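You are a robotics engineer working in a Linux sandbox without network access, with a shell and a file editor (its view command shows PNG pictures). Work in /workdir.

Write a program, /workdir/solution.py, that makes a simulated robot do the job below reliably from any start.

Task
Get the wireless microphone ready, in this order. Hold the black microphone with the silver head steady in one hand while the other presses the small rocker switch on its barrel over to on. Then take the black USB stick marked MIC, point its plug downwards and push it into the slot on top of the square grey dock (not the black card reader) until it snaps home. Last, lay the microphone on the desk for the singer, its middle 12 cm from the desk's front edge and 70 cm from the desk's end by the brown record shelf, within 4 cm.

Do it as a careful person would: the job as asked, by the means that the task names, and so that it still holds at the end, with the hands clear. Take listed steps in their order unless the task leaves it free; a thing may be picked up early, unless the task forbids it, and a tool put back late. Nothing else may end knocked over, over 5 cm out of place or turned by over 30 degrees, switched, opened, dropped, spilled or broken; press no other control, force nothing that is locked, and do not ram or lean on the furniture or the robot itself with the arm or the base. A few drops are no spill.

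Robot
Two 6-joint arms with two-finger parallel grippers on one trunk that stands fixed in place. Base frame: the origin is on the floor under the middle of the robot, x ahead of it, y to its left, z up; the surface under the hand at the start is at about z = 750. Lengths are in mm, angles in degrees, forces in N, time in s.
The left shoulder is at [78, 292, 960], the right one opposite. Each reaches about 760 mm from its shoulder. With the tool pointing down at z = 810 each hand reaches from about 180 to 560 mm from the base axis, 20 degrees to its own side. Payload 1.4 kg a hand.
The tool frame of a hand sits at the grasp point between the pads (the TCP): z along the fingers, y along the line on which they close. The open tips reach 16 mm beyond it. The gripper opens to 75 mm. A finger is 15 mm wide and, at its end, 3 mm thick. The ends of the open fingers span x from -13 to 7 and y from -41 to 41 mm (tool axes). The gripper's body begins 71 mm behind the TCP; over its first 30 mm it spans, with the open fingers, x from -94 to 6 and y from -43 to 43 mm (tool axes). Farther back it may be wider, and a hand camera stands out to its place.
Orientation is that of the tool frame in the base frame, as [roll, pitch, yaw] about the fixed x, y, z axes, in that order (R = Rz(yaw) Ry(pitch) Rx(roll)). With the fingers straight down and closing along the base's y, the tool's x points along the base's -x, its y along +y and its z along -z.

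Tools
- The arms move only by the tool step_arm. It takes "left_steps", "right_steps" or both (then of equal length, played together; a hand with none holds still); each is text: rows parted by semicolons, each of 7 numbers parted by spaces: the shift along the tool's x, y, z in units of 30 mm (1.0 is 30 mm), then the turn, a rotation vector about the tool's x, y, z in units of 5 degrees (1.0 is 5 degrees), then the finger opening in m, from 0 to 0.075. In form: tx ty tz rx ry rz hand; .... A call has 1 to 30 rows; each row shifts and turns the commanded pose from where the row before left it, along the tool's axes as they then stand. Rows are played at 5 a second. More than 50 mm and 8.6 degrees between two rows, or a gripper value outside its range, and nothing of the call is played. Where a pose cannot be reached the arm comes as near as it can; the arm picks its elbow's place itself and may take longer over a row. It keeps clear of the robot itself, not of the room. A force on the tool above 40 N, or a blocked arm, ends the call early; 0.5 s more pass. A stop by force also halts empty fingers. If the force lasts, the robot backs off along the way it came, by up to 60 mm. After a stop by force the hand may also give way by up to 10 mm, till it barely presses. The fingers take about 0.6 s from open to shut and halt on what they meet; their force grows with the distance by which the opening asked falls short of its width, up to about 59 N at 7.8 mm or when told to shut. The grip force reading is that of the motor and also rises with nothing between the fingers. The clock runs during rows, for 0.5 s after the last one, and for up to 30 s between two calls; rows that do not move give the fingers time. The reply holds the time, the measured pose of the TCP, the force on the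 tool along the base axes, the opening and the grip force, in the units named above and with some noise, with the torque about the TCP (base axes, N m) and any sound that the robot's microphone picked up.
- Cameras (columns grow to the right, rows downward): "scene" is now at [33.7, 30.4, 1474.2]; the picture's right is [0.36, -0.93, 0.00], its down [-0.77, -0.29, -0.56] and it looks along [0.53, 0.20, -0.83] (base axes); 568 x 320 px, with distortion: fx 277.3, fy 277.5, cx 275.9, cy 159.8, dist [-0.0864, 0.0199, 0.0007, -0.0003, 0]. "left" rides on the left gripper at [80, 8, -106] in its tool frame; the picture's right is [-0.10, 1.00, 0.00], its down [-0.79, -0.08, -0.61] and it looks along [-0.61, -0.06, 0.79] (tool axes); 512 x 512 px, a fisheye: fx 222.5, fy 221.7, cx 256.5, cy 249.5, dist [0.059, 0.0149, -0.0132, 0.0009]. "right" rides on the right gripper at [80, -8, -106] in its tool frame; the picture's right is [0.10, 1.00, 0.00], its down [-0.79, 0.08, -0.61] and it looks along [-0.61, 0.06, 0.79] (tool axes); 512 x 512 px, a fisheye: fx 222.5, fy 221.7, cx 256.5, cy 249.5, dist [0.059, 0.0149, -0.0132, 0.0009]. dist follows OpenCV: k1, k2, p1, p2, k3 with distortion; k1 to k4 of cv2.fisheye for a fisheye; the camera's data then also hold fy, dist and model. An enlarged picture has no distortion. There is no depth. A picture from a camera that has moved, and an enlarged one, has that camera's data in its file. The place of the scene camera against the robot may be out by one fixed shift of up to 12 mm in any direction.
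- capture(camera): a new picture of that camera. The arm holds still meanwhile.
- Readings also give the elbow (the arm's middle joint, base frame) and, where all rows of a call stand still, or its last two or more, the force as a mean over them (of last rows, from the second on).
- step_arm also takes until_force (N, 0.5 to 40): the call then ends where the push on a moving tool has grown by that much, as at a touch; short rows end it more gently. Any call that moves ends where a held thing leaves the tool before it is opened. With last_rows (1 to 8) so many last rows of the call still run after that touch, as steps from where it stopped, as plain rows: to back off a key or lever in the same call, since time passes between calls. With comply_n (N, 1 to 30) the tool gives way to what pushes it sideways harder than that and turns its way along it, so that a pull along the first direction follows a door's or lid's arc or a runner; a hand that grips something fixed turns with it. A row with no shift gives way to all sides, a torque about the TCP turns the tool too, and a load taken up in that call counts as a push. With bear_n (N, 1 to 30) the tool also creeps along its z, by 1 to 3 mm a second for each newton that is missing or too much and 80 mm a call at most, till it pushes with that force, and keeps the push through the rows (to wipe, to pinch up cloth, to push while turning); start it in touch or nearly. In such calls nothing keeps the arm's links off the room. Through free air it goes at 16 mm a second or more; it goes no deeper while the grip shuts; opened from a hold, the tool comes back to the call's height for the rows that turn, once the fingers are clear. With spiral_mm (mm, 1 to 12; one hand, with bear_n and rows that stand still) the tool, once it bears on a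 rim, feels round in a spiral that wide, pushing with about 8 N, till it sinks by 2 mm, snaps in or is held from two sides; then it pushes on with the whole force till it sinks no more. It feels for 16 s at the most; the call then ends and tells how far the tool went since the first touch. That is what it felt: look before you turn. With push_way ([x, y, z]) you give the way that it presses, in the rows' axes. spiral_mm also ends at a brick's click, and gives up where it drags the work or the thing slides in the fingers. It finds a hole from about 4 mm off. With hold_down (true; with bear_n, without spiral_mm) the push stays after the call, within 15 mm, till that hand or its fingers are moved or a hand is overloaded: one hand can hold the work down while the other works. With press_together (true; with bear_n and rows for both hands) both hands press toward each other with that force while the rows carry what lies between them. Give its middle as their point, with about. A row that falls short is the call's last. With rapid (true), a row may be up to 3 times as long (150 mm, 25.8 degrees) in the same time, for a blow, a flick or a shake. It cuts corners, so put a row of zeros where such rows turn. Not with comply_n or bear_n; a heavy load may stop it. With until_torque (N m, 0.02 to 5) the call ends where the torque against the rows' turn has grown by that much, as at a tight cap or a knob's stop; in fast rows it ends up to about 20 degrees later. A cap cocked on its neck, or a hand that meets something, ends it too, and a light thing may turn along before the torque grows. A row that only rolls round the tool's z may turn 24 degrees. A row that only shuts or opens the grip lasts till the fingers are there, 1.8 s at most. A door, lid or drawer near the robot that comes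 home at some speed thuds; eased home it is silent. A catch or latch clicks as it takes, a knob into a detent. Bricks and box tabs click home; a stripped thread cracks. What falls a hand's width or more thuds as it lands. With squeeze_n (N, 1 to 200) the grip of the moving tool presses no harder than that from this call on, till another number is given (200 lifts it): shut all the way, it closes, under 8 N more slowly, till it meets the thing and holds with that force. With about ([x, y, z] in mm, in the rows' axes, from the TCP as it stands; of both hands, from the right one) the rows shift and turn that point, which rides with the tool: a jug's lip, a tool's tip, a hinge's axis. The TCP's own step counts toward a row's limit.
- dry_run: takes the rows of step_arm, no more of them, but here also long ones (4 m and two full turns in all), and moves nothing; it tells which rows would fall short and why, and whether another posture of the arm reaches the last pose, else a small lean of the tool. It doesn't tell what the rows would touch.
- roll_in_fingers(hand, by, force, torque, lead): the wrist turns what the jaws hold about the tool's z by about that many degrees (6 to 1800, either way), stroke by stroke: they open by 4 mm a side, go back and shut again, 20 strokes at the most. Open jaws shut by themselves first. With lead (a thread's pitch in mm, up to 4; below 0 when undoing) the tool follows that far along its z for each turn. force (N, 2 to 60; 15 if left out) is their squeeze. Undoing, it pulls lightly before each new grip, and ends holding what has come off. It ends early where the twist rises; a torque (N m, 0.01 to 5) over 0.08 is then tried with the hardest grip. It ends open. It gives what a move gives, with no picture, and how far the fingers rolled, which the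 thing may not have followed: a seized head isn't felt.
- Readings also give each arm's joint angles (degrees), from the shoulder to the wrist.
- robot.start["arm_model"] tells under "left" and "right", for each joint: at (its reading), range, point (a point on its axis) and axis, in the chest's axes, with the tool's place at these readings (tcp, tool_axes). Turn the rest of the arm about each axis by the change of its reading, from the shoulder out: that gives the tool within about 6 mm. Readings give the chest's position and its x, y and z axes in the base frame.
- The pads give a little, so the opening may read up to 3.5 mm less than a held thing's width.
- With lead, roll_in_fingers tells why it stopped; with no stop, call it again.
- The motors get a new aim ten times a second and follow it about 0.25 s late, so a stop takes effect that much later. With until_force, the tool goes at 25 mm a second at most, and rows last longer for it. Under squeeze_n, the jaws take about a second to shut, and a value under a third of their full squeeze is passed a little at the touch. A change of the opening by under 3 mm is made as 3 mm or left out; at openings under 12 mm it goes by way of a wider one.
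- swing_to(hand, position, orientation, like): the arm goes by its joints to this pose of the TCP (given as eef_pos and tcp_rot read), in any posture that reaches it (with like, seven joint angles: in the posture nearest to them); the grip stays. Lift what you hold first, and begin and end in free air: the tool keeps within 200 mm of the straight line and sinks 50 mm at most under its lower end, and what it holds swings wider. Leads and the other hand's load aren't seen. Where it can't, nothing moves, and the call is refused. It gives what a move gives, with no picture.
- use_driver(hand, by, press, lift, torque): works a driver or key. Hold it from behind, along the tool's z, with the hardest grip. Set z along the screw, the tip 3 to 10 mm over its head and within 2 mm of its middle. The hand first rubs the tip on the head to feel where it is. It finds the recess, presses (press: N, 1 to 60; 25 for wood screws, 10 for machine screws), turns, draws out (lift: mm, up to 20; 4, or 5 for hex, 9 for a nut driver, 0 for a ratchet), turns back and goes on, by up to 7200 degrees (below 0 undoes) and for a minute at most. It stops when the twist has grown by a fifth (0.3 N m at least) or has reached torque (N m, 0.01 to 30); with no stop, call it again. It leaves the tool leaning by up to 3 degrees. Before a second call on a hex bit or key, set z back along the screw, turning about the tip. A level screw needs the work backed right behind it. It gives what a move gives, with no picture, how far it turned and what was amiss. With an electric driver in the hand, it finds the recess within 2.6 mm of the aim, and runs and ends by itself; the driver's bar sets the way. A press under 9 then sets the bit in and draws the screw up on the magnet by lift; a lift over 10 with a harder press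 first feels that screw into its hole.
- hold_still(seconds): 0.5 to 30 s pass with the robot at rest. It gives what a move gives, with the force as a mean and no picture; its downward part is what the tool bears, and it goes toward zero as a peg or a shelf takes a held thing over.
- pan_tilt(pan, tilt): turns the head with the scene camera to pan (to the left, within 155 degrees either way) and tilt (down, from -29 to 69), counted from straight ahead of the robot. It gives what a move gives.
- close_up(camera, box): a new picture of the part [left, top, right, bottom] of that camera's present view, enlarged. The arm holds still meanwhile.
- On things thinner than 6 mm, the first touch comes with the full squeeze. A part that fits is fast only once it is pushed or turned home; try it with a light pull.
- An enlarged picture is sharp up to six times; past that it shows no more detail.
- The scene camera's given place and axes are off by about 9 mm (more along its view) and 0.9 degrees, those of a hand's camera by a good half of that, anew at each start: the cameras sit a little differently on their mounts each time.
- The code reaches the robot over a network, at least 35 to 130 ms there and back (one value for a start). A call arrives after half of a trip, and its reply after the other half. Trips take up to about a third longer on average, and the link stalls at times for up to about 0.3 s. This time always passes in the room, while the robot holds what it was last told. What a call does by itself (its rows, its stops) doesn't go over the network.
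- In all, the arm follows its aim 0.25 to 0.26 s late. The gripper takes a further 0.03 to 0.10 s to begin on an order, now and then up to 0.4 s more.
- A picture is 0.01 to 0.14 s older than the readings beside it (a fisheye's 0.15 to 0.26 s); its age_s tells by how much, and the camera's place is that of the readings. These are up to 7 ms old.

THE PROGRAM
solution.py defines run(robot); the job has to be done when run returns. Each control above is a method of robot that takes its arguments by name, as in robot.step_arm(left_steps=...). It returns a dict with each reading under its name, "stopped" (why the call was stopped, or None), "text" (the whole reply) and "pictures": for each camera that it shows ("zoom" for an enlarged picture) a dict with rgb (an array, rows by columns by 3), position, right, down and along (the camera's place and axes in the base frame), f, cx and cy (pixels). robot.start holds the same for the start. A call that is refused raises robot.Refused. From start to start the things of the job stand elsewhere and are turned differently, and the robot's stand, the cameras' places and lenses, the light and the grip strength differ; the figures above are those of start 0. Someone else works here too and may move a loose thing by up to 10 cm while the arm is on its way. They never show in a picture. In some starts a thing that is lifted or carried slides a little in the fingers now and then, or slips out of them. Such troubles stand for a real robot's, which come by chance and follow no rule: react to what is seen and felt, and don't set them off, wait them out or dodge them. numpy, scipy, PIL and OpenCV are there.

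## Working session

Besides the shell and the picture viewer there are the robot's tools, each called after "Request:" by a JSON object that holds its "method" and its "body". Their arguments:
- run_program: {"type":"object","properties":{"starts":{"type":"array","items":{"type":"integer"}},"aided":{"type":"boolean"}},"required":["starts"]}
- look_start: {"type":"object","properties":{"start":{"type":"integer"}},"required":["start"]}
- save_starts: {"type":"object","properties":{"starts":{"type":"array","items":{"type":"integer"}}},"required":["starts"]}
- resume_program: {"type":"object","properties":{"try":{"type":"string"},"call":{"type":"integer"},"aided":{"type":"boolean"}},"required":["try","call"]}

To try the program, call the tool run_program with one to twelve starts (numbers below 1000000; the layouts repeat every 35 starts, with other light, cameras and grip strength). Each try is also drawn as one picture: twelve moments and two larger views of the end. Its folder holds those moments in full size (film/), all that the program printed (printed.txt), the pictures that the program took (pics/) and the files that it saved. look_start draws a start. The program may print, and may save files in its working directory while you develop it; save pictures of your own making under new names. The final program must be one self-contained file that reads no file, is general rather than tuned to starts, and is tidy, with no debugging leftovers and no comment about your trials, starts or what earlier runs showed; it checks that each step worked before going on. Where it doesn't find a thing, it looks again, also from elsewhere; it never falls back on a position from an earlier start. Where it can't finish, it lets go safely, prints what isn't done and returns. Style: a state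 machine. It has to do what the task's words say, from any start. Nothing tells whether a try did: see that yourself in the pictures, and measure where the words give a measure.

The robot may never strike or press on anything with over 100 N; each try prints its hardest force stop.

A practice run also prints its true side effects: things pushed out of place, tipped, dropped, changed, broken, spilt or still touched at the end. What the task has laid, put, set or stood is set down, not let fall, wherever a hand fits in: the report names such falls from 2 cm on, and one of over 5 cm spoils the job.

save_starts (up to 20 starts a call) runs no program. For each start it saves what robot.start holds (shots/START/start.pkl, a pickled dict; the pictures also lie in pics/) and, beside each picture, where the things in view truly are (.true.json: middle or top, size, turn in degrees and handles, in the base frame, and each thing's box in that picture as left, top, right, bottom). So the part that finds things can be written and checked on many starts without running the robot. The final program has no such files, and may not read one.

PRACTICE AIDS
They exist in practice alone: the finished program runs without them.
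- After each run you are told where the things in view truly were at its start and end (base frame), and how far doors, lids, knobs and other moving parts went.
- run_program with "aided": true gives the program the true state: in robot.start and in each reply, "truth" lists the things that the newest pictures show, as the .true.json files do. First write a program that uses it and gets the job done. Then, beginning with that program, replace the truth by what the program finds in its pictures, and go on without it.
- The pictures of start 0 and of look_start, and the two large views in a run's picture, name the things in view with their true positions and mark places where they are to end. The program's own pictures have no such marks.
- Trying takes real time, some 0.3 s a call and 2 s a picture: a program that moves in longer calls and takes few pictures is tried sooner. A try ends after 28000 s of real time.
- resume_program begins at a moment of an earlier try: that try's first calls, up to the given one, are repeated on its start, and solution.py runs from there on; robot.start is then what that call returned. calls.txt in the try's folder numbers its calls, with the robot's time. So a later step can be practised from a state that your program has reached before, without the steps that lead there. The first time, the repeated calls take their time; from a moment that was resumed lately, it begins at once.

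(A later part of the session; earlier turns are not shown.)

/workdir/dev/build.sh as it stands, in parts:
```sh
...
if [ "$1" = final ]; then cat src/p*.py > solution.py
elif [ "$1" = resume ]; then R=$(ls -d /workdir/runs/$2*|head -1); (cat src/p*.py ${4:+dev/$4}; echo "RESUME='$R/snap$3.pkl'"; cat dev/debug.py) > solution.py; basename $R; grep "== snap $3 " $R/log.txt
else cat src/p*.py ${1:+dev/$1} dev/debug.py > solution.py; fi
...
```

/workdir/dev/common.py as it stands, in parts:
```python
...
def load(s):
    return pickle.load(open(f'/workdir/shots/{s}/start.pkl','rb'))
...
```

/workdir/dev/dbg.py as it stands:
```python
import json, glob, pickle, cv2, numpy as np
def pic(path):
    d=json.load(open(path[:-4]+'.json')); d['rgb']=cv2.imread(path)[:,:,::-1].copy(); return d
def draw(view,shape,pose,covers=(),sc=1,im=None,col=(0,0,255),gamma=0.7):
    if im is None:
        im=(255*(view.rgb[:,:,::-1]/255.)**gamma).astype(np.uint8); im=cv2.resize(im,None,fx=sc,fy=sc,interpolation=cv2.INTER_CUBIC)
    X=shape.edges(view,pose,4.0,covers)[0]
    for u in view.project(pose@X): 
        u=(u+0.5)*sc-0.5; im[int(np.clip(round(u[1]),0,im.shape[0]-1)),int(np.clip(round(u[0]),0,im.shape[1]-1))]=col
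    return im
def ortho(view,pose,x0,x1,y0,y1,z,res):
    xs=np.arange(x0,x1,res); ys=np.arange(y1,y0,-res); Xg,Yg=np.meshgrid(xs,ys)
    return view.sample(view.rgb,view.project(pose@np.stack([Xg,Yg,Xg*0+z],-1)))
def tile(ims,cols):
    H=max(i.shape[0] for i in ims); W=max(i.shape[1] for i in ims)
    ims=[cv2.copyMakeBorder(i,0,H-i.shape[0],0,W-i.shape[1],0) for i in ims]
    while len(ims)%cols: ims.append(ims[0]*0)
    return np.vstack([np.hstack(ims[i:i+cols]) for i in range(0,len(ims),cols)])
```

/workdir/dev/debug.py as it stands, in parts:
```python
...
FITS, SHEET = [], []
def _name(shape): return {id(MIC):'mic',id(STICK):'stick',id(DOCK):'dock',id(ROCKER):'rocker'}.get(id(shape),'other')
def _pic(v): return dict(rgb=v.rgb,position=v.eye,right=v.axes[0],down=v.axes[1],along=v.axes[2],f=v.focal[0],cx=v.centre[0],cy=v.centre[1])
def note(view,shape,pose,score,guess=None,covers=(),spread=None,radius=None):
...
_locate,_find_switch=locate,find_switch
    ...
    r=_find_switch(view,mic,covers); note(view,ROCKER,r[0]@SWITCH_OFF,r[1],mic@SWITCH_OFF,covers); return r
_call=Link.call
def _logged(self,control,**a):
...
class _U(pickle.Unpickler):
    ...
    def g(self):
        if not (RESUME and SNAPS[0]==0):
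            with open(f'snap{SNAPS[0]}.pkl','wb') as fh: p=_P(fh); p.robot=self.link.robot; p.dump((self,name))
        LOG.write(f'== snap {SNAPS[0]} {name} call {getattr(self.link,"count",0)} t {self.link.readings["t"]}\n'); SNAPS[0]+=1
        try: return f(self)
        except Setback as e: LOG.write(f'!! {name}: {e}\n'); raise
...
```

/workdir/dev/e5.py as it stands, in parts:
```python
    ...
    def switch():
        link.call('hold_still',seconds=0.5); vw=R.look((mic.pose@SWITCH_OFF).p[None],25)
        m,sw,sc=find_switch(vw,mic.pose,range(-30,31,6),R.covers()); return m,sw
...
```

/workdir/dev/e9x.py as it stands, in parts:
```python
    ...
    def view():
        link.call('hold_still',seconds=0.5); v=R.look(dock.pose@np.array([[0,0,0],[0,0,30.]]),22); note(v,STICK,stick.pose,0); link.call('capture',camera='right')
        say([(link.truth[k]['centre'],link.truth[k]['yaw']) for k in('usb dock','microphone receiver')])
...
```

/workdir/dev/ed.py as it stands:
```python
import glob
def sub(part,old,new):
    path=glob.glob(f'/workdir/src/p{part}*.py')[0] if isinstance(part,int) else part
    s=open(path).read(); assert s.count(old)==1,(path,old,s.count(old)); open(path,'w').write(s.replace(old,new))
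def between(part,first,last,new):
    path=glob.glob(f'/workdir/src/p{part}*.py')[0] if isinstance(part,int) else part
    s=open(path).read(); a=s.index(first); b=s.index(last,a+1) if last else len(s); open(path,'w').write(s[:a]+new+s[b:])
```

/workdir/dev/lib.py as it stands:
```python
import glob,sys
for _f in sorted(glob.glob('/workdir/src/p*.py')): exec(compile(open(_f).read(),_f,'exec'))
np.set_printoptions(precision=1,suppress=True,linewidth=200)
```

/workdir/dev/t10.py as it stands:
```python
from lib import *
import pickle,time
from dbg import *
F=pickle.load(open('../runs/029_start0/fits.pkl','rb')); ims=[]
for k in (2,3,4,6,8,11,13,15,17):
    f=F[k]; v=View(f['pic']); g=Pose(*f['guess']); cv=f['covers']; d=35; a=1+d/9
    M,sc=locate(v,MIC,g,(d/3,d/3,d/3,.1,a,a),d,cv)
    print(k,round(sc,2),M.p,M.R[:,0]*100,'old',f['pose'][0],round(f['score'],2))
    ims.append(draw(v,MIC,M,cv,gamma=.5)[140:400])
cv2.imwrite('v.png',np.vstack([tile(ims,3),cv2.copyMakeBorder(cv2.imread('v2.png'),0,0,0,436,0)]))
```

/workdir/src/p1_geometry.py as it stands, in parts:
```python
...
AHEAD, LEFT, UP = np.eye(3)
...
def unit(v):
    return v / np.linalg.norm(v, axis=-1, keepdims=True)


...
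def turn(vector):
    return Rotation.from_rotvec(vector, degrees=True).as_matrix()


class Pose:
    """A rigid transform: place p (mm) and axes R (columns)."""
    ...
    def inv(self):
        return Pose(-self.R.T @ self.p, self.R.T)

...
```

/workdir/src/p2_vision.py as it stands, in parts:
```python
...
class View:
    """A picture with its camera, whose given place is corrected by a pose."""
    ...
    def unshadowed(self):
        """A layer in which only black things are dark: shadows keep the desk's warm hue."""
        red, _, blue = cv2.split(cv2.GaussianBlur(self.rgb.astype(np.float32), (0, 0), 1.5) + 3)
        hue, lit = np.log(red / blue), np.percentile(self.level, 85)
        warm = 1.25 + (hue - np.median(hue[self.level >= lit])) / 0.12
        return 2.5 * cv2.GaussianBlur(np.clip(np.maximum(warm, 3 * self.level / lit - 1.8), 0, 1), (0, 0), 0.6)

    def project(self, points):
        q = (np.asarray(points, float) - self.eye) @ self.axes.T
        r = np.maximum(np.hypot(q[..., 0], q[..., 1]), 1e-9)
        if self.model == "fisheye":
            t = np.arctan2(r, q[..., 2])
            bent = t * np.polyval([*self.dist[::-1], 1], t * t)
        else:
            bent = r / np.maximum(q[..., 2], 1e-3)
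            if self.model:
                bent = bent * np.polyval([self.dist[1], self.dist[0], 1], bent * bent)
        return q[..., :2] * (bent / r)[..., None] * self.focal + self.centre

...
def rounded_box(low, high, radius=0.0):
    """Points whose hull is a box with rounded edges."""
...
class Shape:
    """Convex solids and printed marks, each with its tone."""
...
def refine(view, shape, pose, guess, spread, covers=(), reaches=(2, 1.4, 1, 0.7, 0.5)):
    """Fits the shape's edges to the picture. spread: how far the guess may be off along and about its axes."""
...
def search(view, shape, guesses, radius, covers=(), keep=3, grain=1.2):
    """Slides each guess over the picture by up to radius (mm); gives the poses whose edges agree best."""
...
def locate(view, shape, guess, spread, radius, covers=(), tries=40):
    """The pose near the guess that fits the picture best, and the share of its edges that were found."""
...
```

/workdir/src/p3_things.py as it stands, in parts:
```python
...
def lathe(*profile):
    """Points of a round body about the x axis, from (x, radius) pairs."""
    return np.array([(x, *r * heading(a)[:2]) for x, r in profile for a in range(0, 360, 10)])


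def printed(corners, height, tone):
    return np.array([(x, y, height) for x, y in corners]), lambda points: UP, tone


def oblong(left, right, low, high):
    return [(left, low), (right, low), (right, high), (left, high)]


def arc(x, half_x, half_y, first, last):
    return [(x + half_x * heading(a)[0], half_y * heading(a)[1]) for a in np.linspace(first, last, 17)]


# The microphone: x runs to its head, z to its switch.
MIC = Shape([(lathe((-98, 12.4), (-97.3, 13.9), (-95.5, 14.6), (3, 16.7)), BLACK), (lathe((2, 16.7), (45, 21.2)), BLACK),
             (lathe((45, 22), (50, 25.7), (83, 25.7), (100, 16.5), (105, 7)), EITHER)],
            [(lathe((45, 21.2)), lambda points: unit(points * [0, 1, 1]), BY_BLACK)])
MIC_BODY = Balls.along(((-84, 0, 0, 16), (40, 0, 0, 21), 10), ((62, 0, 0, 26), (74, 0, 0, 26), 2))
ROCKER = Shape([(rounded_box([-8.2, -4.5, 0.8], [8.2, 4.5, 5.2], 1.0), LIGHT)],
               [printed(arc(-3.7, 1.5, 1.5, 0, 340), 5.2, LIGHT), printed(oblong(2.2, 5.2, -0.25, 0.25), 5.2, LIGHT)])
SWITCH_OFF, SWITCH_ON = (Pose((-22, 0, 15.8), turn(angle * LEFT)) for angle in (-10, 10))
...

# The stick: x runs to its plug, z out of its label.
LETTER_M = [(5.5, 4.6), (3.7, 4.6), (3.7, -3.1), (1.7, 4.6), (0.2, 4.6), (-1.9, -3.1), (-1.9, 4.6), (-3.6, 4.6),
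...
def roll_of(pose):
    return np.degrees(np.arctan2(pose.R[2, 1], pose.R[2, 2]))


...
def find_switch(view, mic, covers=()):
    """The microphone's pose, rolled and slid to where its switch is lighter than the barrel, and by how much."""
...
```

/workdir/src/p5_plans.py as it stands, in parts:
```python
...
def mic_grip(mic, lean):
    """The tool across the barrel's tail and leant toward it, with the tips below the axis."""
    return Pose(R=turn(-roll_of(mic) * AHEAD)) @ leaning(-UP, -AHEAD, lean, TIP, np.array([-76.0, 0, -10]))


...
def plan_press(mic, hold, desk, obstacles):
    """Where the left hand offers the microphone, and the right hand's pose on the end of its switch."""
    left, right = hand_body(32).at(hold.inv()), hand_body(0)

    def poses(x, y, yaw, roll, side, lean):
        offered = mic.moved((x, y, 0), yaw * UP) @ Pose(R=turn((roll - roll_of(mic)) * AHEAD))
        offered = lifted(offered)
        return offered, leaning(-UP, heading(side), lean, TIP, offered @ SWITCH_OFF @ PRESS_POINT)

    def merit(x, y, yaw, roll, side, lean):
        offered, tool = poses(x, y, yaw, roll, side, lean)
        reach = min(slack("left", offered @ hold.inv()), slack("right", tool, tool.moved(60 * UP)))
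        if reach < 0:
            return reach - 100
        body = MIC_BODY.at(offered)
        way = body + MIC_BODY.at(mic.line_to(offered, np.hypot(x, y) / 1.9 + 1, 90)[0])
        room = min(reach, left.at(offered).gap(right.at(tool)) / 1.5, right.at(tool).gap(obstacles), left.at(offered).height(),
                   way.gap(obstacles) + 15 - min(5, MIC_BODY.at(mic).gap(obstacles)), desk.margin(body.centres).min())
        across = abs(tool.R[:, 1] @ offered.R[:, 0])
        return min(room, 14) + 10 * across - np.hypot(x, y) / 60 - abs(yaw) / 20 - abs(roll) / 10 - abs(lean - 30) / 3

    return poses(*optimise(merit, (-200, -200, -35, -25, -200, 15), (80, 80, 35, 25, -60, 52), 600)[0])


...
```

View /workdir/dev/v2.png

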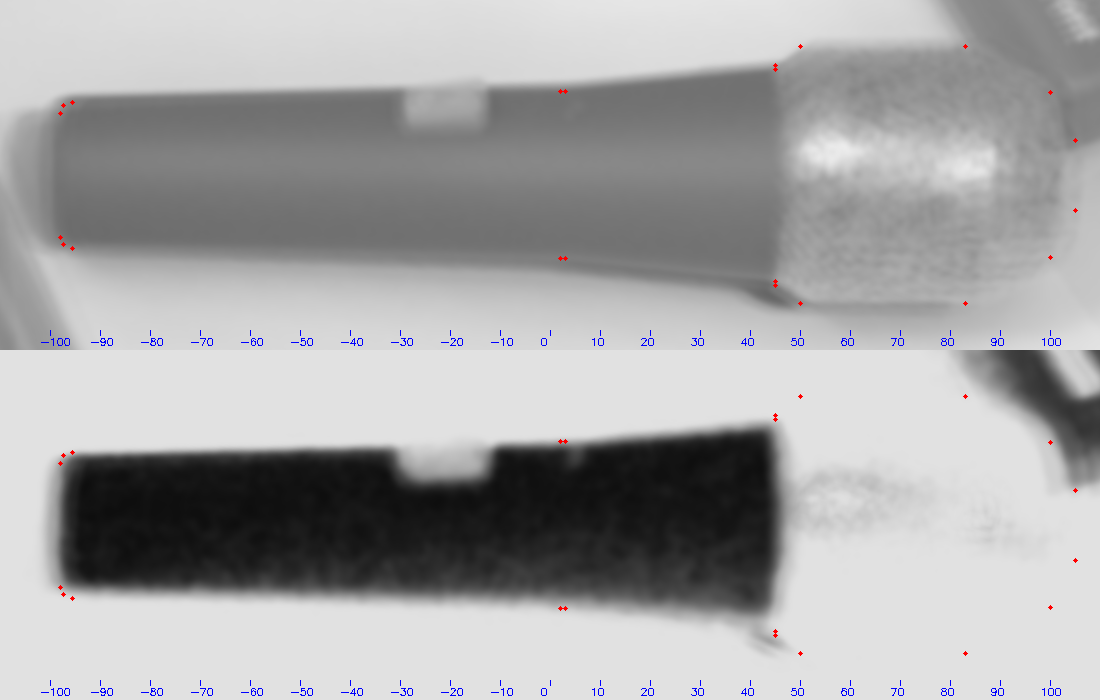

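```bash
cd /workdir/dev && cat > /tmp/ed1.py <<'EOF'
from ed import *
between(3,'MIC = Shape(','MIC_BODY','''MIC = Shape([(lathe((-98, 12.8), (-97.3, 14.3), (-95.5, 15), (4, 17.3)), BLACK), (lathe((3, 17.3), (45.5, 21.7)), BLACK),
             (lathe((45.5, 22.4), (50, 25.6), (82, 25.6), (99, 16), (102.5, 8)), EITHER)],
            [(lathe((45.5, 21.7)), lambda points: unit(points * [0, 1, 1]), BY_BLACK)])
''')
between(2,"        red, _, blue =","        warm =","""        hue = cv2.GaussianBlur(np.log((self.rgb[..., 0] + np.float32(3)) / (self.rgb[..., 2] + np.float32(3))), (0, 0), 1.5)
        lit = np.percentile(self.level, 85)
""")
sub(2,"3 * self.level / lit - 1.8","3 * self.level / lit - 1.9")
EOF
PYTHONPATH=. python3 /tmp/ed1.py; python3 t12.py; cp v.png v2.png; python3 t10.py
```

```text
1 0.7 [-10.    3.   -0.5] -69.9 -135.0 [-22.7   2.4  16.4]
2 0.68 [11.6 -2.  -0.5] -69.6 -135.0 [0. 0. 0.]
3 0.63 [ 4.3 12.9 -0.5] -68.2 -135.0 [0. 0. 0.]
4 0.66 [12.4  7.1 -0.5] -69.0 -135.0 [-21.2   3.2  16.6]
5 0.61 [ 3.2 -3.8 -0.5] -69.0 -135.0 [-22.8   2.7  16.2]
6 0.59 [10.3  5.  -0.5] -68.9 -135.0 [-21.4   2.2  16.9]
7 0.75 [18.  12.7 -0.5] -70.2 -135.0 [0. 0. 0.]
8 0.6 [11.5 -0.2 -0.5] -67.7 -135.0 [-0.  0.  0.]
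9 0.6 [-15.4   1.7  -0.5] -67.4 -135.0 [-0. -0.  0.]
10 0.57 [ -9.1 -10.1  -0.5] -70.0 -135.0 [-22.5   2.2  16.7]
11 0.63 [24.9  0.1 -0.5] -67.6 -135.0 [-21.5   2.7  16.6]
12 0.58 [-7.5 -2.7 -0.5] -69.4 -135.0 [-21.6   2.2  16.5]
2 0.86 [571.7 121.7 766.3] [ 31.6 -94.3  10.4] old [572.4 117.7 766.8] 0.72
3 0.71 [547.8 122.2 774.2] [ 34.3 -93.6   7.7] old [549.2 114.5 771.5] 0.56
4 0.62 [514.   63.6 776. ] [ 36.8 -92.1  12.5] old [499.7  61.4 788.4] 0.8
6 0.72 [523.9  40.5 779.2] [ 45.9 -88.4   9.2] old [500.2  40.1 793. ] 0.41
8 0.67 [523.8  38.4 782. ] [ 50.6 -85.7   9.9] old [501.1  37.7 791.8] 0.37
11 0.65 [522.1  36.  783.3] [ 38.9 -91.   14.2] old [500.9  35.5 792.8] 0.42
13 0.72 [526.3  31.3 794.9] [ 30.7 -92.4  22.9] old [504.2  39.9 795.2] 0.41
15 0.67 [532.8  17.3 798.5] [ 43.3 -89.3  12.2] old [509.2  31.3 807.7] 0.49
17 0.78 [562.1 114.9 775.3] [ 29.6 -95.3   6.1] old [562.3 112.9 774.3] 0.7
```

View /workdir/dev/v.png

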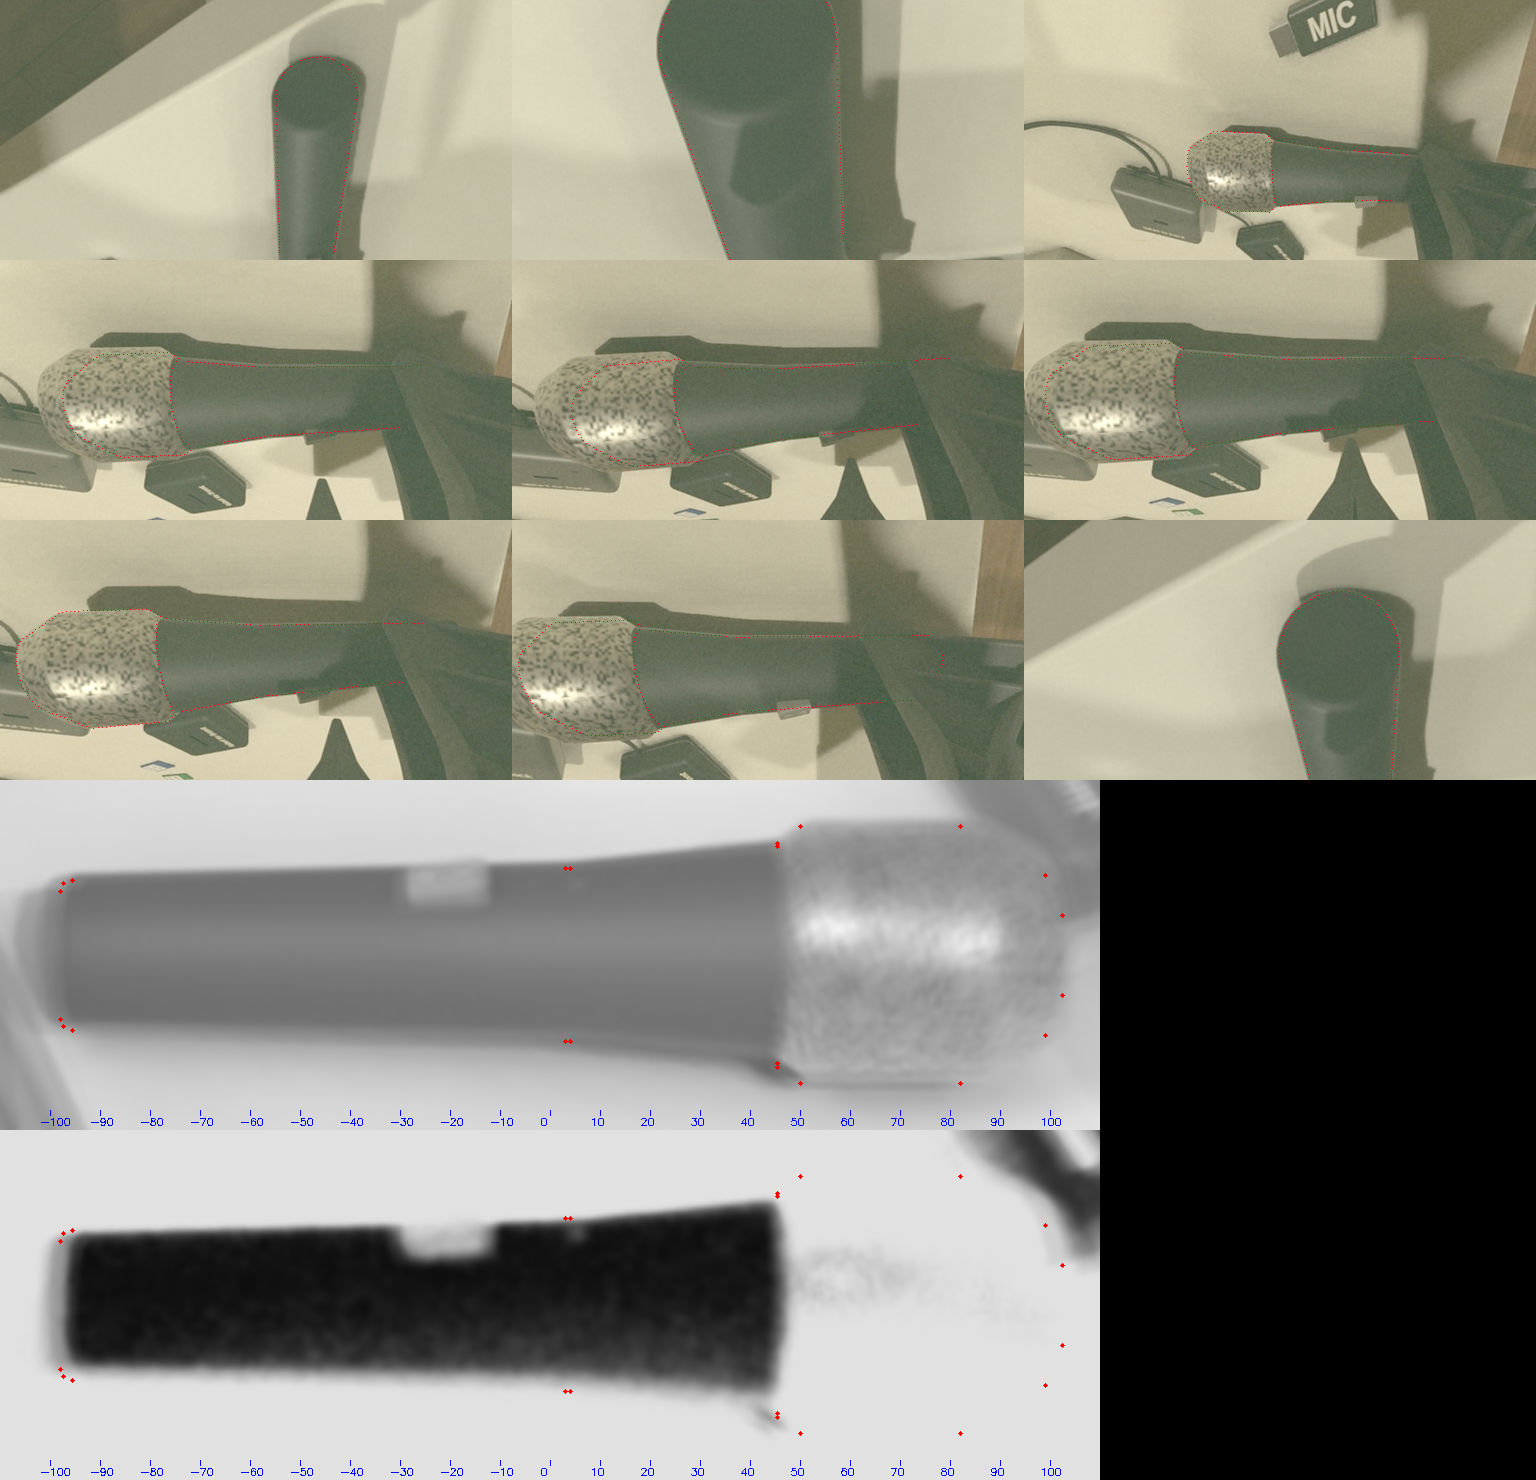

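```bash
cd /workdir/dev && cat > /tmp/ed1.py <<'EOF'
from ed import *
between(3,'# The microphone:','MIC_BODY','''# The microphone: x runs to its head, z to its switch. The barrel looks a little slim, as its rim mirrors the desk.
MIC = Shape([(lathe((-97.5, 12.2), (-96.8, 13.7), (-95, 14.3), (4, 16.5)), BLACK), (lathe((3, 16.5), (45.5, 21)), BLACK),
             (lathe((45.5, 22.4), (50, 25.6), (82, 25.6), (99, 16), (102.5, 8)), DARK)],
            [(lathe((45.5, 21.2)), lambda points: unit(points * [0, 1, 1]), BY_BLACK)])
''')
between(3,'ROCKER = ','SWITCH_OFF','''ROCKER = Shape([(rounded_box([-8.2, -4.5, 0.8], [8.2, 4.5, 5.2], 1.0), EITHER)],
               [printed(arc(-3.7, 1.5, 1.5, 0, 340), 5.2, LIGHT)])
''')
between(3,'def find_switch','def find_mic','''def find_switch(view, mic, state, rolls):
    """The rocker's pose, with the barrel rolled by one of these angles, and the share of its edges that were found."""
    guesses = [mic @ Pose(R=turn(roll * AHEAD)) @ state for roll in rolls]
    guesses = [guess for guess in guesses if guess.R[:, 2] @ unit(view.eye - guess.p) > -0.1]
    fits = [refine(view, ROCKER, start, guess, (4, 1.5, 1.5, 1, 1, 1), reaches=(1, 0.7, 0.5))
            for guess in guesses for start in search(view, ROCKER, [guess], 6, grain=0.4)]
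    return max(fits, key=lambda fit: fit[1], default=(mic @ state, 0.0))


''')
EOF
PYTHONPATH=. python3 /tmp/ed1.py; python3 t12.py; cat > t10.py <<'EOF'
from lib import *
import pickle,time
from dbg import *
F=pickle.load(open('../runs/029_start0/fits.pkl','rb')); ims=[]; zs=[]
for k in (4,6,8,11,13,15):
    f=F[k]; v=View(f['pic']); g=Pose(*f['guess']); cv=f['covers']; d=35; a=1+d/9
    M,sc=locate(v,MIC,g,(d/3,d/3,d/3,.1,a,a),d,cv)
    print(k,round(sc,2),M.p,M.R[:,0]*100,'old',f['pose'][0],round(f['score'],2))
    ims.append(draw(v,MIC,M,cv,gamma=.5)[140:400])
    z=View(F[k+1]['pic']); old=Pose(*f['pose']); M2=g@old.inv()@M
    for st in (SWITCH_ON,SWITCH_OFF):
        t=time.time(); S,s2=find_switch(z,M2,st,range(-30,31,10)); print('   ',round(s2,2),(M2@st).inv()@S.p,round(roll_of(M2.inv()@S)),round(time.time()-t,1))
    zs.append(draw(z,ROCKER,S,gamma=.5)[220:420])
cv2.imwrite('v.png',np.vstack([tile(ims,3),tile(zs,3)]))
EOF
python3 t10.py
```

```text
1 0.71 [-10.6   4.3  -0.5] -69.1 -135.0 [-22.7   2.7  16.4]
2 0.69 [13.6 -3.8 -0.5] -68.3 -135.0 [-0.  0.  0.]
3 0.65 [ 4.6 12.9 -0.5] -69.6 -135.0 [-0. -0.  0.]
4 0.64 [14.7  7.  -0.5] -68.8 -135.0 [-20.9   3.2  16.9]
5 0.62 [ 3.4 -3.6 -0.5] -70.9 -135.0 [-22.6   1.9  16.6]
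6 0.56 [10.8  5.4 -0.5] -69.2 -135.0 [-21.4   2.1  16.9]
7 0.74 [17.7 13.9 -0.5] -70.1 -135.0 [0. 0. 0.]
8 0.66 [13.8 -0.8 -0.5] -68.3 -135.0 [0. 0. 0.]
9 0.7 [-13.3   1.2  -0.5] -67.5 -135.0 [0. 0. 0.]
10 0.54 [-7.4 -9.4 -0.5] -69.1 -135.0 [-22.4   2.5  16.8]
11 0.73 [24.2  0.2 -0.5] -68.9 -135.0 [-21.4   2.3  16.9]
12 0.67 [-6.6 -2.1 -0.5] -70.1 -135.0 [-21.6   1.8  16.6]
4 0.59 [502.8  65.8 782.8] [ 35.2 -92.5  14.1] old [499.7  61.4 788.4] 0.8
    0.5 [ 6.7  8.  -1.6] -30 0.1
    0.39 [-6.1  0.6  1.5] 0 0.1
6 0.59 [519.8  40.4 782.6] [ 45.9 -88.3   9.8] old [500.2  40.1 793. ] 0.41
    0.47 [-1.1  3.3  0.5] -10 0.1
    0.68 [-0.   3.   0.2] -10 0.1
8 0.61 [518.3  38.6 785.1] [ 45.2 -87.9  15.1] old [501.1  37.7 791.8] 0.37
    0.5 [ 5.4  7.  -2.7] -30 0.1
    0.73 [-0.6  7.5 -2.6] -30 0.1
11 0.58 [516.7  35.8 786.7] [ 43.3 -89.3  12.1] old [500.9  35.5 792.8] 0.42
    0.43 [-3.7  7.4  2.7] -20 0.1
    0.72 [ 0.2  7.4 -3.4] -30 0.1
13 0.58 [522.6  30.8 797.3] [ 37.  -91.   18.8] old [504.2  39.9 795.2] 0.41
    0.49 [ 5.9 -0.3 -0.5] 0 0.1
    0.7 [ 0.2  7.1 -3.4] -30 0.1
15 0.63 [527.1  17.7 804. ] [ 38.5 -90.3  19.1] old [509.2  31.3 807.7] 0.49
    0.53 [ 0.8  4.5 -1.6] -20 0.1
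    0.76 [ 1.1  5.2 -1.4] -20 0.1
```

View /workdir/dev/v.png

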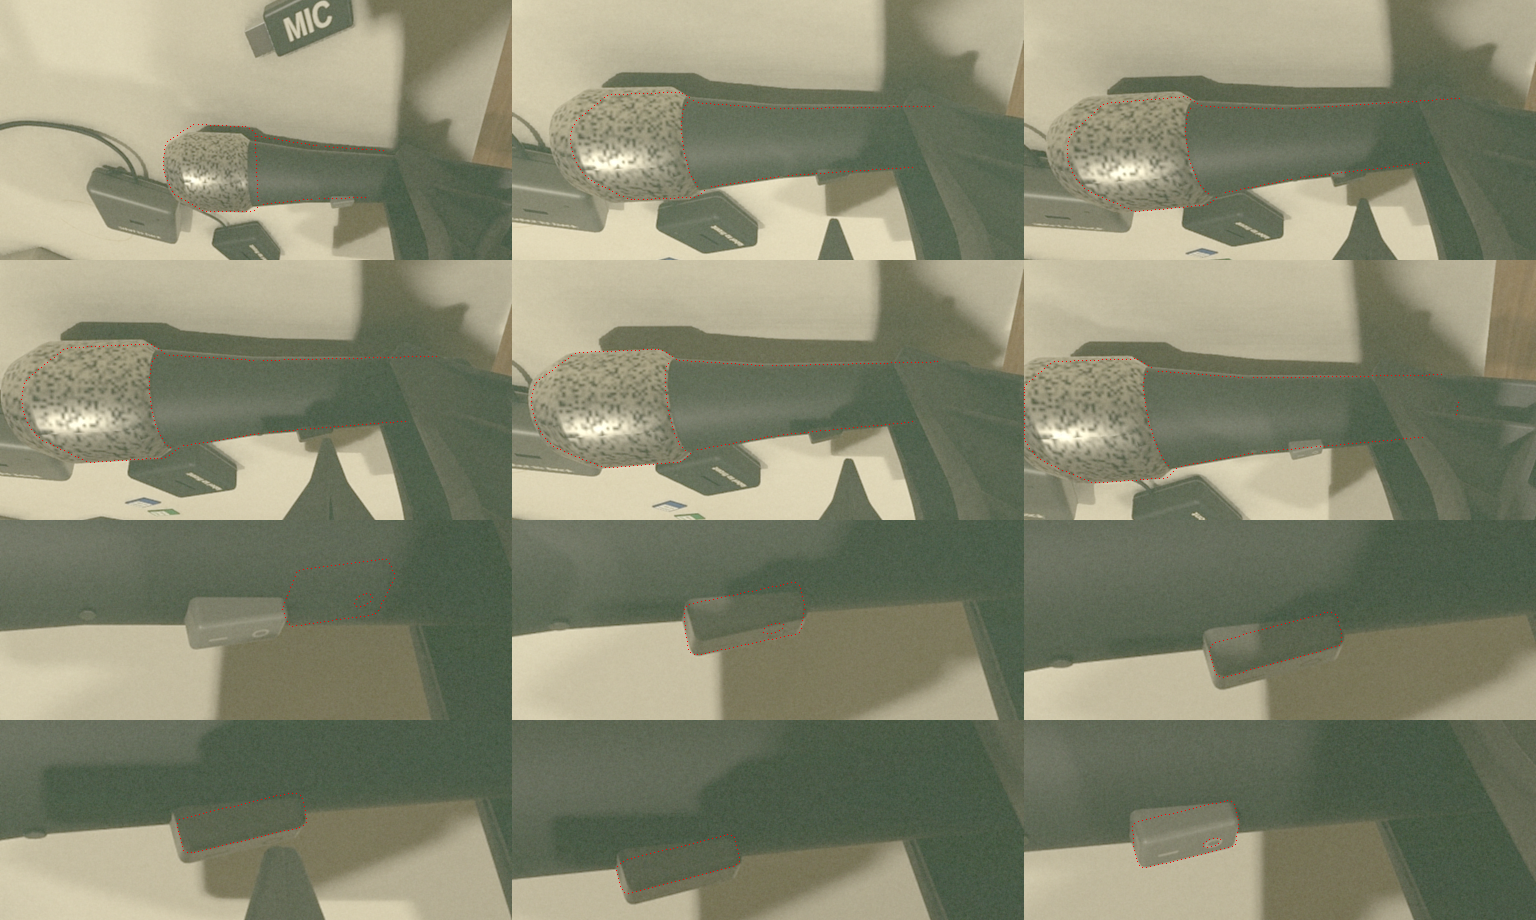

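```bash
cd /workdir/dev && cat > /tmp/ed1.py <<'EOF'
from ed import *
between(2,"        lit = np.percentile","    def project","""        dim, lit = np.percentile(self.level, [30, 85])
        desk = np.median(hue[self.level >= lit])
        warm = 2 + 3 * (hue - desk) / np.clip(desk - np.percentile(hue[self.level <= dim], 15), 0.12, 0.3)
        return 2.5 * cv2.GaussianBlur(np.clip(np.maximum(warm, 3 * self.level / lit - 1.9), 0, 1), (0, 0), 0.6)

""")
between(3,'ROCKER = ','# The stick:','''SWITCH = np.array([-21.5, 0.0, 19.0])
PRESS_POINT = np.array([-15.5, 0.0, 22.0])
MIC_LAMP = np.array([4.5, 0.0, 17.8])


def rocker(angle):
    """The switch as it stands out of the barrel."""
    top = Pose((-21.5, 0, 15.8), turn(angle * LEFT)) @ [(x, y, 5.2) for x, y in oblong(-8, 8, -4.3, 4.3)]
    foot = [(x, y, 16.4) for x, y in oblong(-29.8, -13.2, -4.5, 4.5)]
    return Shape([(np.vstack([top, foot]), EITHER)], [(top, lambda points: UP, EITHER)])


SWITCH_OFF, SWITCH_ON = rocker(-10), rocker(10)

''')
between(3,'def find_switch','def find_mic','''def find_switch(view, mic, state, rolls):
    """The microphone, slid and rolled by one of these angles to where its switch is seen; and how well that fits."""
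    guesses = [mic @ Pose(R=turn(roll * AHEAD)) for roll in rolls]
    guesses = [guess for guess in guesses if guess.R[:, 2] @ unit(view.eye - guess @ SWITCH) > 0]
    fits = [refine(view, state, start, guess, (4, 1, 1, 4, 0.3, 0.3), reaches=(1, 0.7, 0.5))
            for guess in guesses for start in search(view, state, [guess], 4, grain=0.4)]
    return max(fits, key=lambda fit: fit[1], default=(mic, 0.0))


''')
sub(5,"np.array([-76.0, 0, -10])","np.array([-76.0, 0, -14])")
sub(5,"offered @ SWITCH_OFF @ PRESS_POINT)","offered @ PRESS_POINT)")
sub(5,"- abs(lean - 30) / 3","- abs(lean - 8) / 4")
sub(5,"(-200, -200, -35, -25, -200, 15)","(-200, -200, -35, -25, -200, 0)")
sub('debug.py',"id(ROCKER):'rocker'","id(SWITCH_OFF):'off',id(SWITCH_ON):'on'")
between('debug.py',"def find_switch","_call=Link","""def find_switch(view,mic,state,rolls):
    r=_find_switch(view,mic,state,rolls); note(view,state,*r,mic); return r
""")
EOF
PYTHONPATH=. python3 /tmp/ed1.py; python3 t12.py | awk '{printf "%s ",$2}'; sed -i 's/(M2@st).inv()@S.p/M2.inv()@S.p/; s/draw(z,ROCKER,S/draw(z,st,S/' t10.py; python3 t10.py; cat t8.py; python3 t8.py
```

```text
0.69 0.7 0.62 0.7 0.57 0.61 0.74 0.62 0.64 0.65 0.75 0.67 4 0.62 [512.   64.  778.1] [ 37.1 -92.3  10.1] old [499.7  61.4 788.4] 0.8
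    0.63 [ 0.1 -0.8 -0.8] -27 0.1
    0.79 [0.7 0.1 0. ] -20 0.1
6 0.65 [519.6  40.6 782.5] [ 45.7 -88.4  10.1] old [500.2  40.1 793. ] 0.41
    0.69 [-1.  -0.7 -1. ] -28 0.1
    0.91 [-1.1 -0.9 -1.4] -31 0.1
8 0.64 [518.1  38.9 785.4] [ 45.1 -88.   14.7] old [501.1  37.7 791.8] 0.37
    0.65 [-0.6 -0.7 -1.1] -29 0.1
    0.92 [-0.3 -0.7 -1. ] -28 0.1
11 0.58 [519.3  32.1 786.7] [ 38.8 -91.   14.7] old [500.9  35.5 792.8] 0.42
    0.56 [-3.9  0.3  0.5] -12 0.1
    0.83 [-3.4 -0.4 -0.9] -23 0.1
13 0.62 [525.9  31.7 795.2] [ 35.8 -91.2  19.9] old [504.2  39.9 795.2] 0.41
    0.63 [-0.8 -0.7 -1. ] -28 0.1
    0.82 [-0.   0.   0.1] -19 0.1
15 0.59 [529.4  17.6 802.3] [ 37.6 -90.5  20. ] old [509.2  31.3 807.7] 0.49
    0.58 [-0.4 -0.3 -0.3] -19 0.1
    0.94 [ 0.2 -0.3 -0.3] -19 0.1
from lib import *
from common import *
import time
for s in range(0,35,3):
    T=truth(s); c=np.array(T['wireless microphone']['centre']); m=mic_lying(c,-69,0); 
    class D:
        corner=flat(c*[1,1,0]+[-157,-183,750],-135)@Pose(-SINGERS_PLACE); margin=Desk.margin
    dock=DOCK_BODY.at(flat(np.array(T['usb dock']['centre'])+14*UP,T['usb dock']['yaw']))+STICK_BODY.at(stick_lying(c+[-112,-116,0],-45))
    hold=mic_grip(m,45).inv(); t=time.time()
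    o,tool=plan_press(m,hold,D(),dock); print(s,c,*m.way_to(o),'lean,side,gap,slackR,slackL',np.array([np.degrees(np.arccos(-tool.R[2,2])),bearing(-tool.R[:,2]),hand_body(32).at(o@hold.inv()).gap(hand_body(0).at(tool)),slack('right',tool),slack('left',o@hold.inv())]))
0 [557. 137. 772.] [-129.1 -147.5   24. ] [ -6.1   0.2 -34.9] lean,side,gap,slackR,slackL [  8.  161.6  27.6  11.4  31.9]
3 [522. 101. 772.] [ -67.8 -145.6   24. ] [-5.5 -2.3  2.5] lean,side,gap,slackR,slackL [   7.5 -156.9   25.8   12.8   47.3]
6 [487. 137. 772.] [ -84.  -102.7   24. ] [-5.1 -3.2 20.6] lean,side,gap,slackR,slackL [  10.2 -142.3   27.6   14.3   18.3]
9 [487.  66. 772.] [-78.  -53.4  24. ] [ -5.9  -1.3 -22.5] lean,side,gap,slackR,slackL [  8.3 176.3  26.6  11.9  35.1]
12 [487. 137. 772.] [ -84.  -102.7   24. ] [-5.1 -3.2 20.6] lean,side,gap,slackR,slackL [  10.2 -142.3   27.6   14.3   18.3]
15 [522. 101. 772.] [ -67.8 -145.6   24. ] [-5.5 -2.3  2.5] lean,side,gap,slackR,slackL [   7.5 -156.9   25.8   12.8   47.3]
18 [557. 137. 772.] [-129.1 -147.5   24. ] [ -6.1   0.2 -34.9] lean,side,gap,slackR,slackL [  8.  161.6  27.6  11.4  31.9]
21 [487. 137. 772.] [ -84.  -102.7   24. ] [-5.1 -3.2 20.6] lean,side,gap,slackR,slackL [  10.2 -142.3   27.6   14.3   18.3]
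24 [522. 101. 772.] [ -67.8 -145.6   24. ] [-5.5 -2.3  2.5] lean,side,gap,slackR,slackL [   7.5 -156.9   25.8   12.8   47.3]
27 [487. 137. 772.] [ -84.  -102.7   24. ] [-5.1 -3.2 20.6] lean,side,gap,slackR,slackL [  10.2 -142.3   27.6   14.3   18.3]
30 [557.  66. 772.] [-106.  -114.1   24. ] [-5.8 -1.7 -2.1] lean,side,gap,slackR,slackL [   7.8 -162.3   26.3   14.2   50.5]
33 [522. 101. 772.] [ -67.8 -145.6   24. ] [-5.5 -2.3  2.5] lean,side,gap,slackR,slackL [   7.5 -156.9   25.8   12.8   47.3]
```

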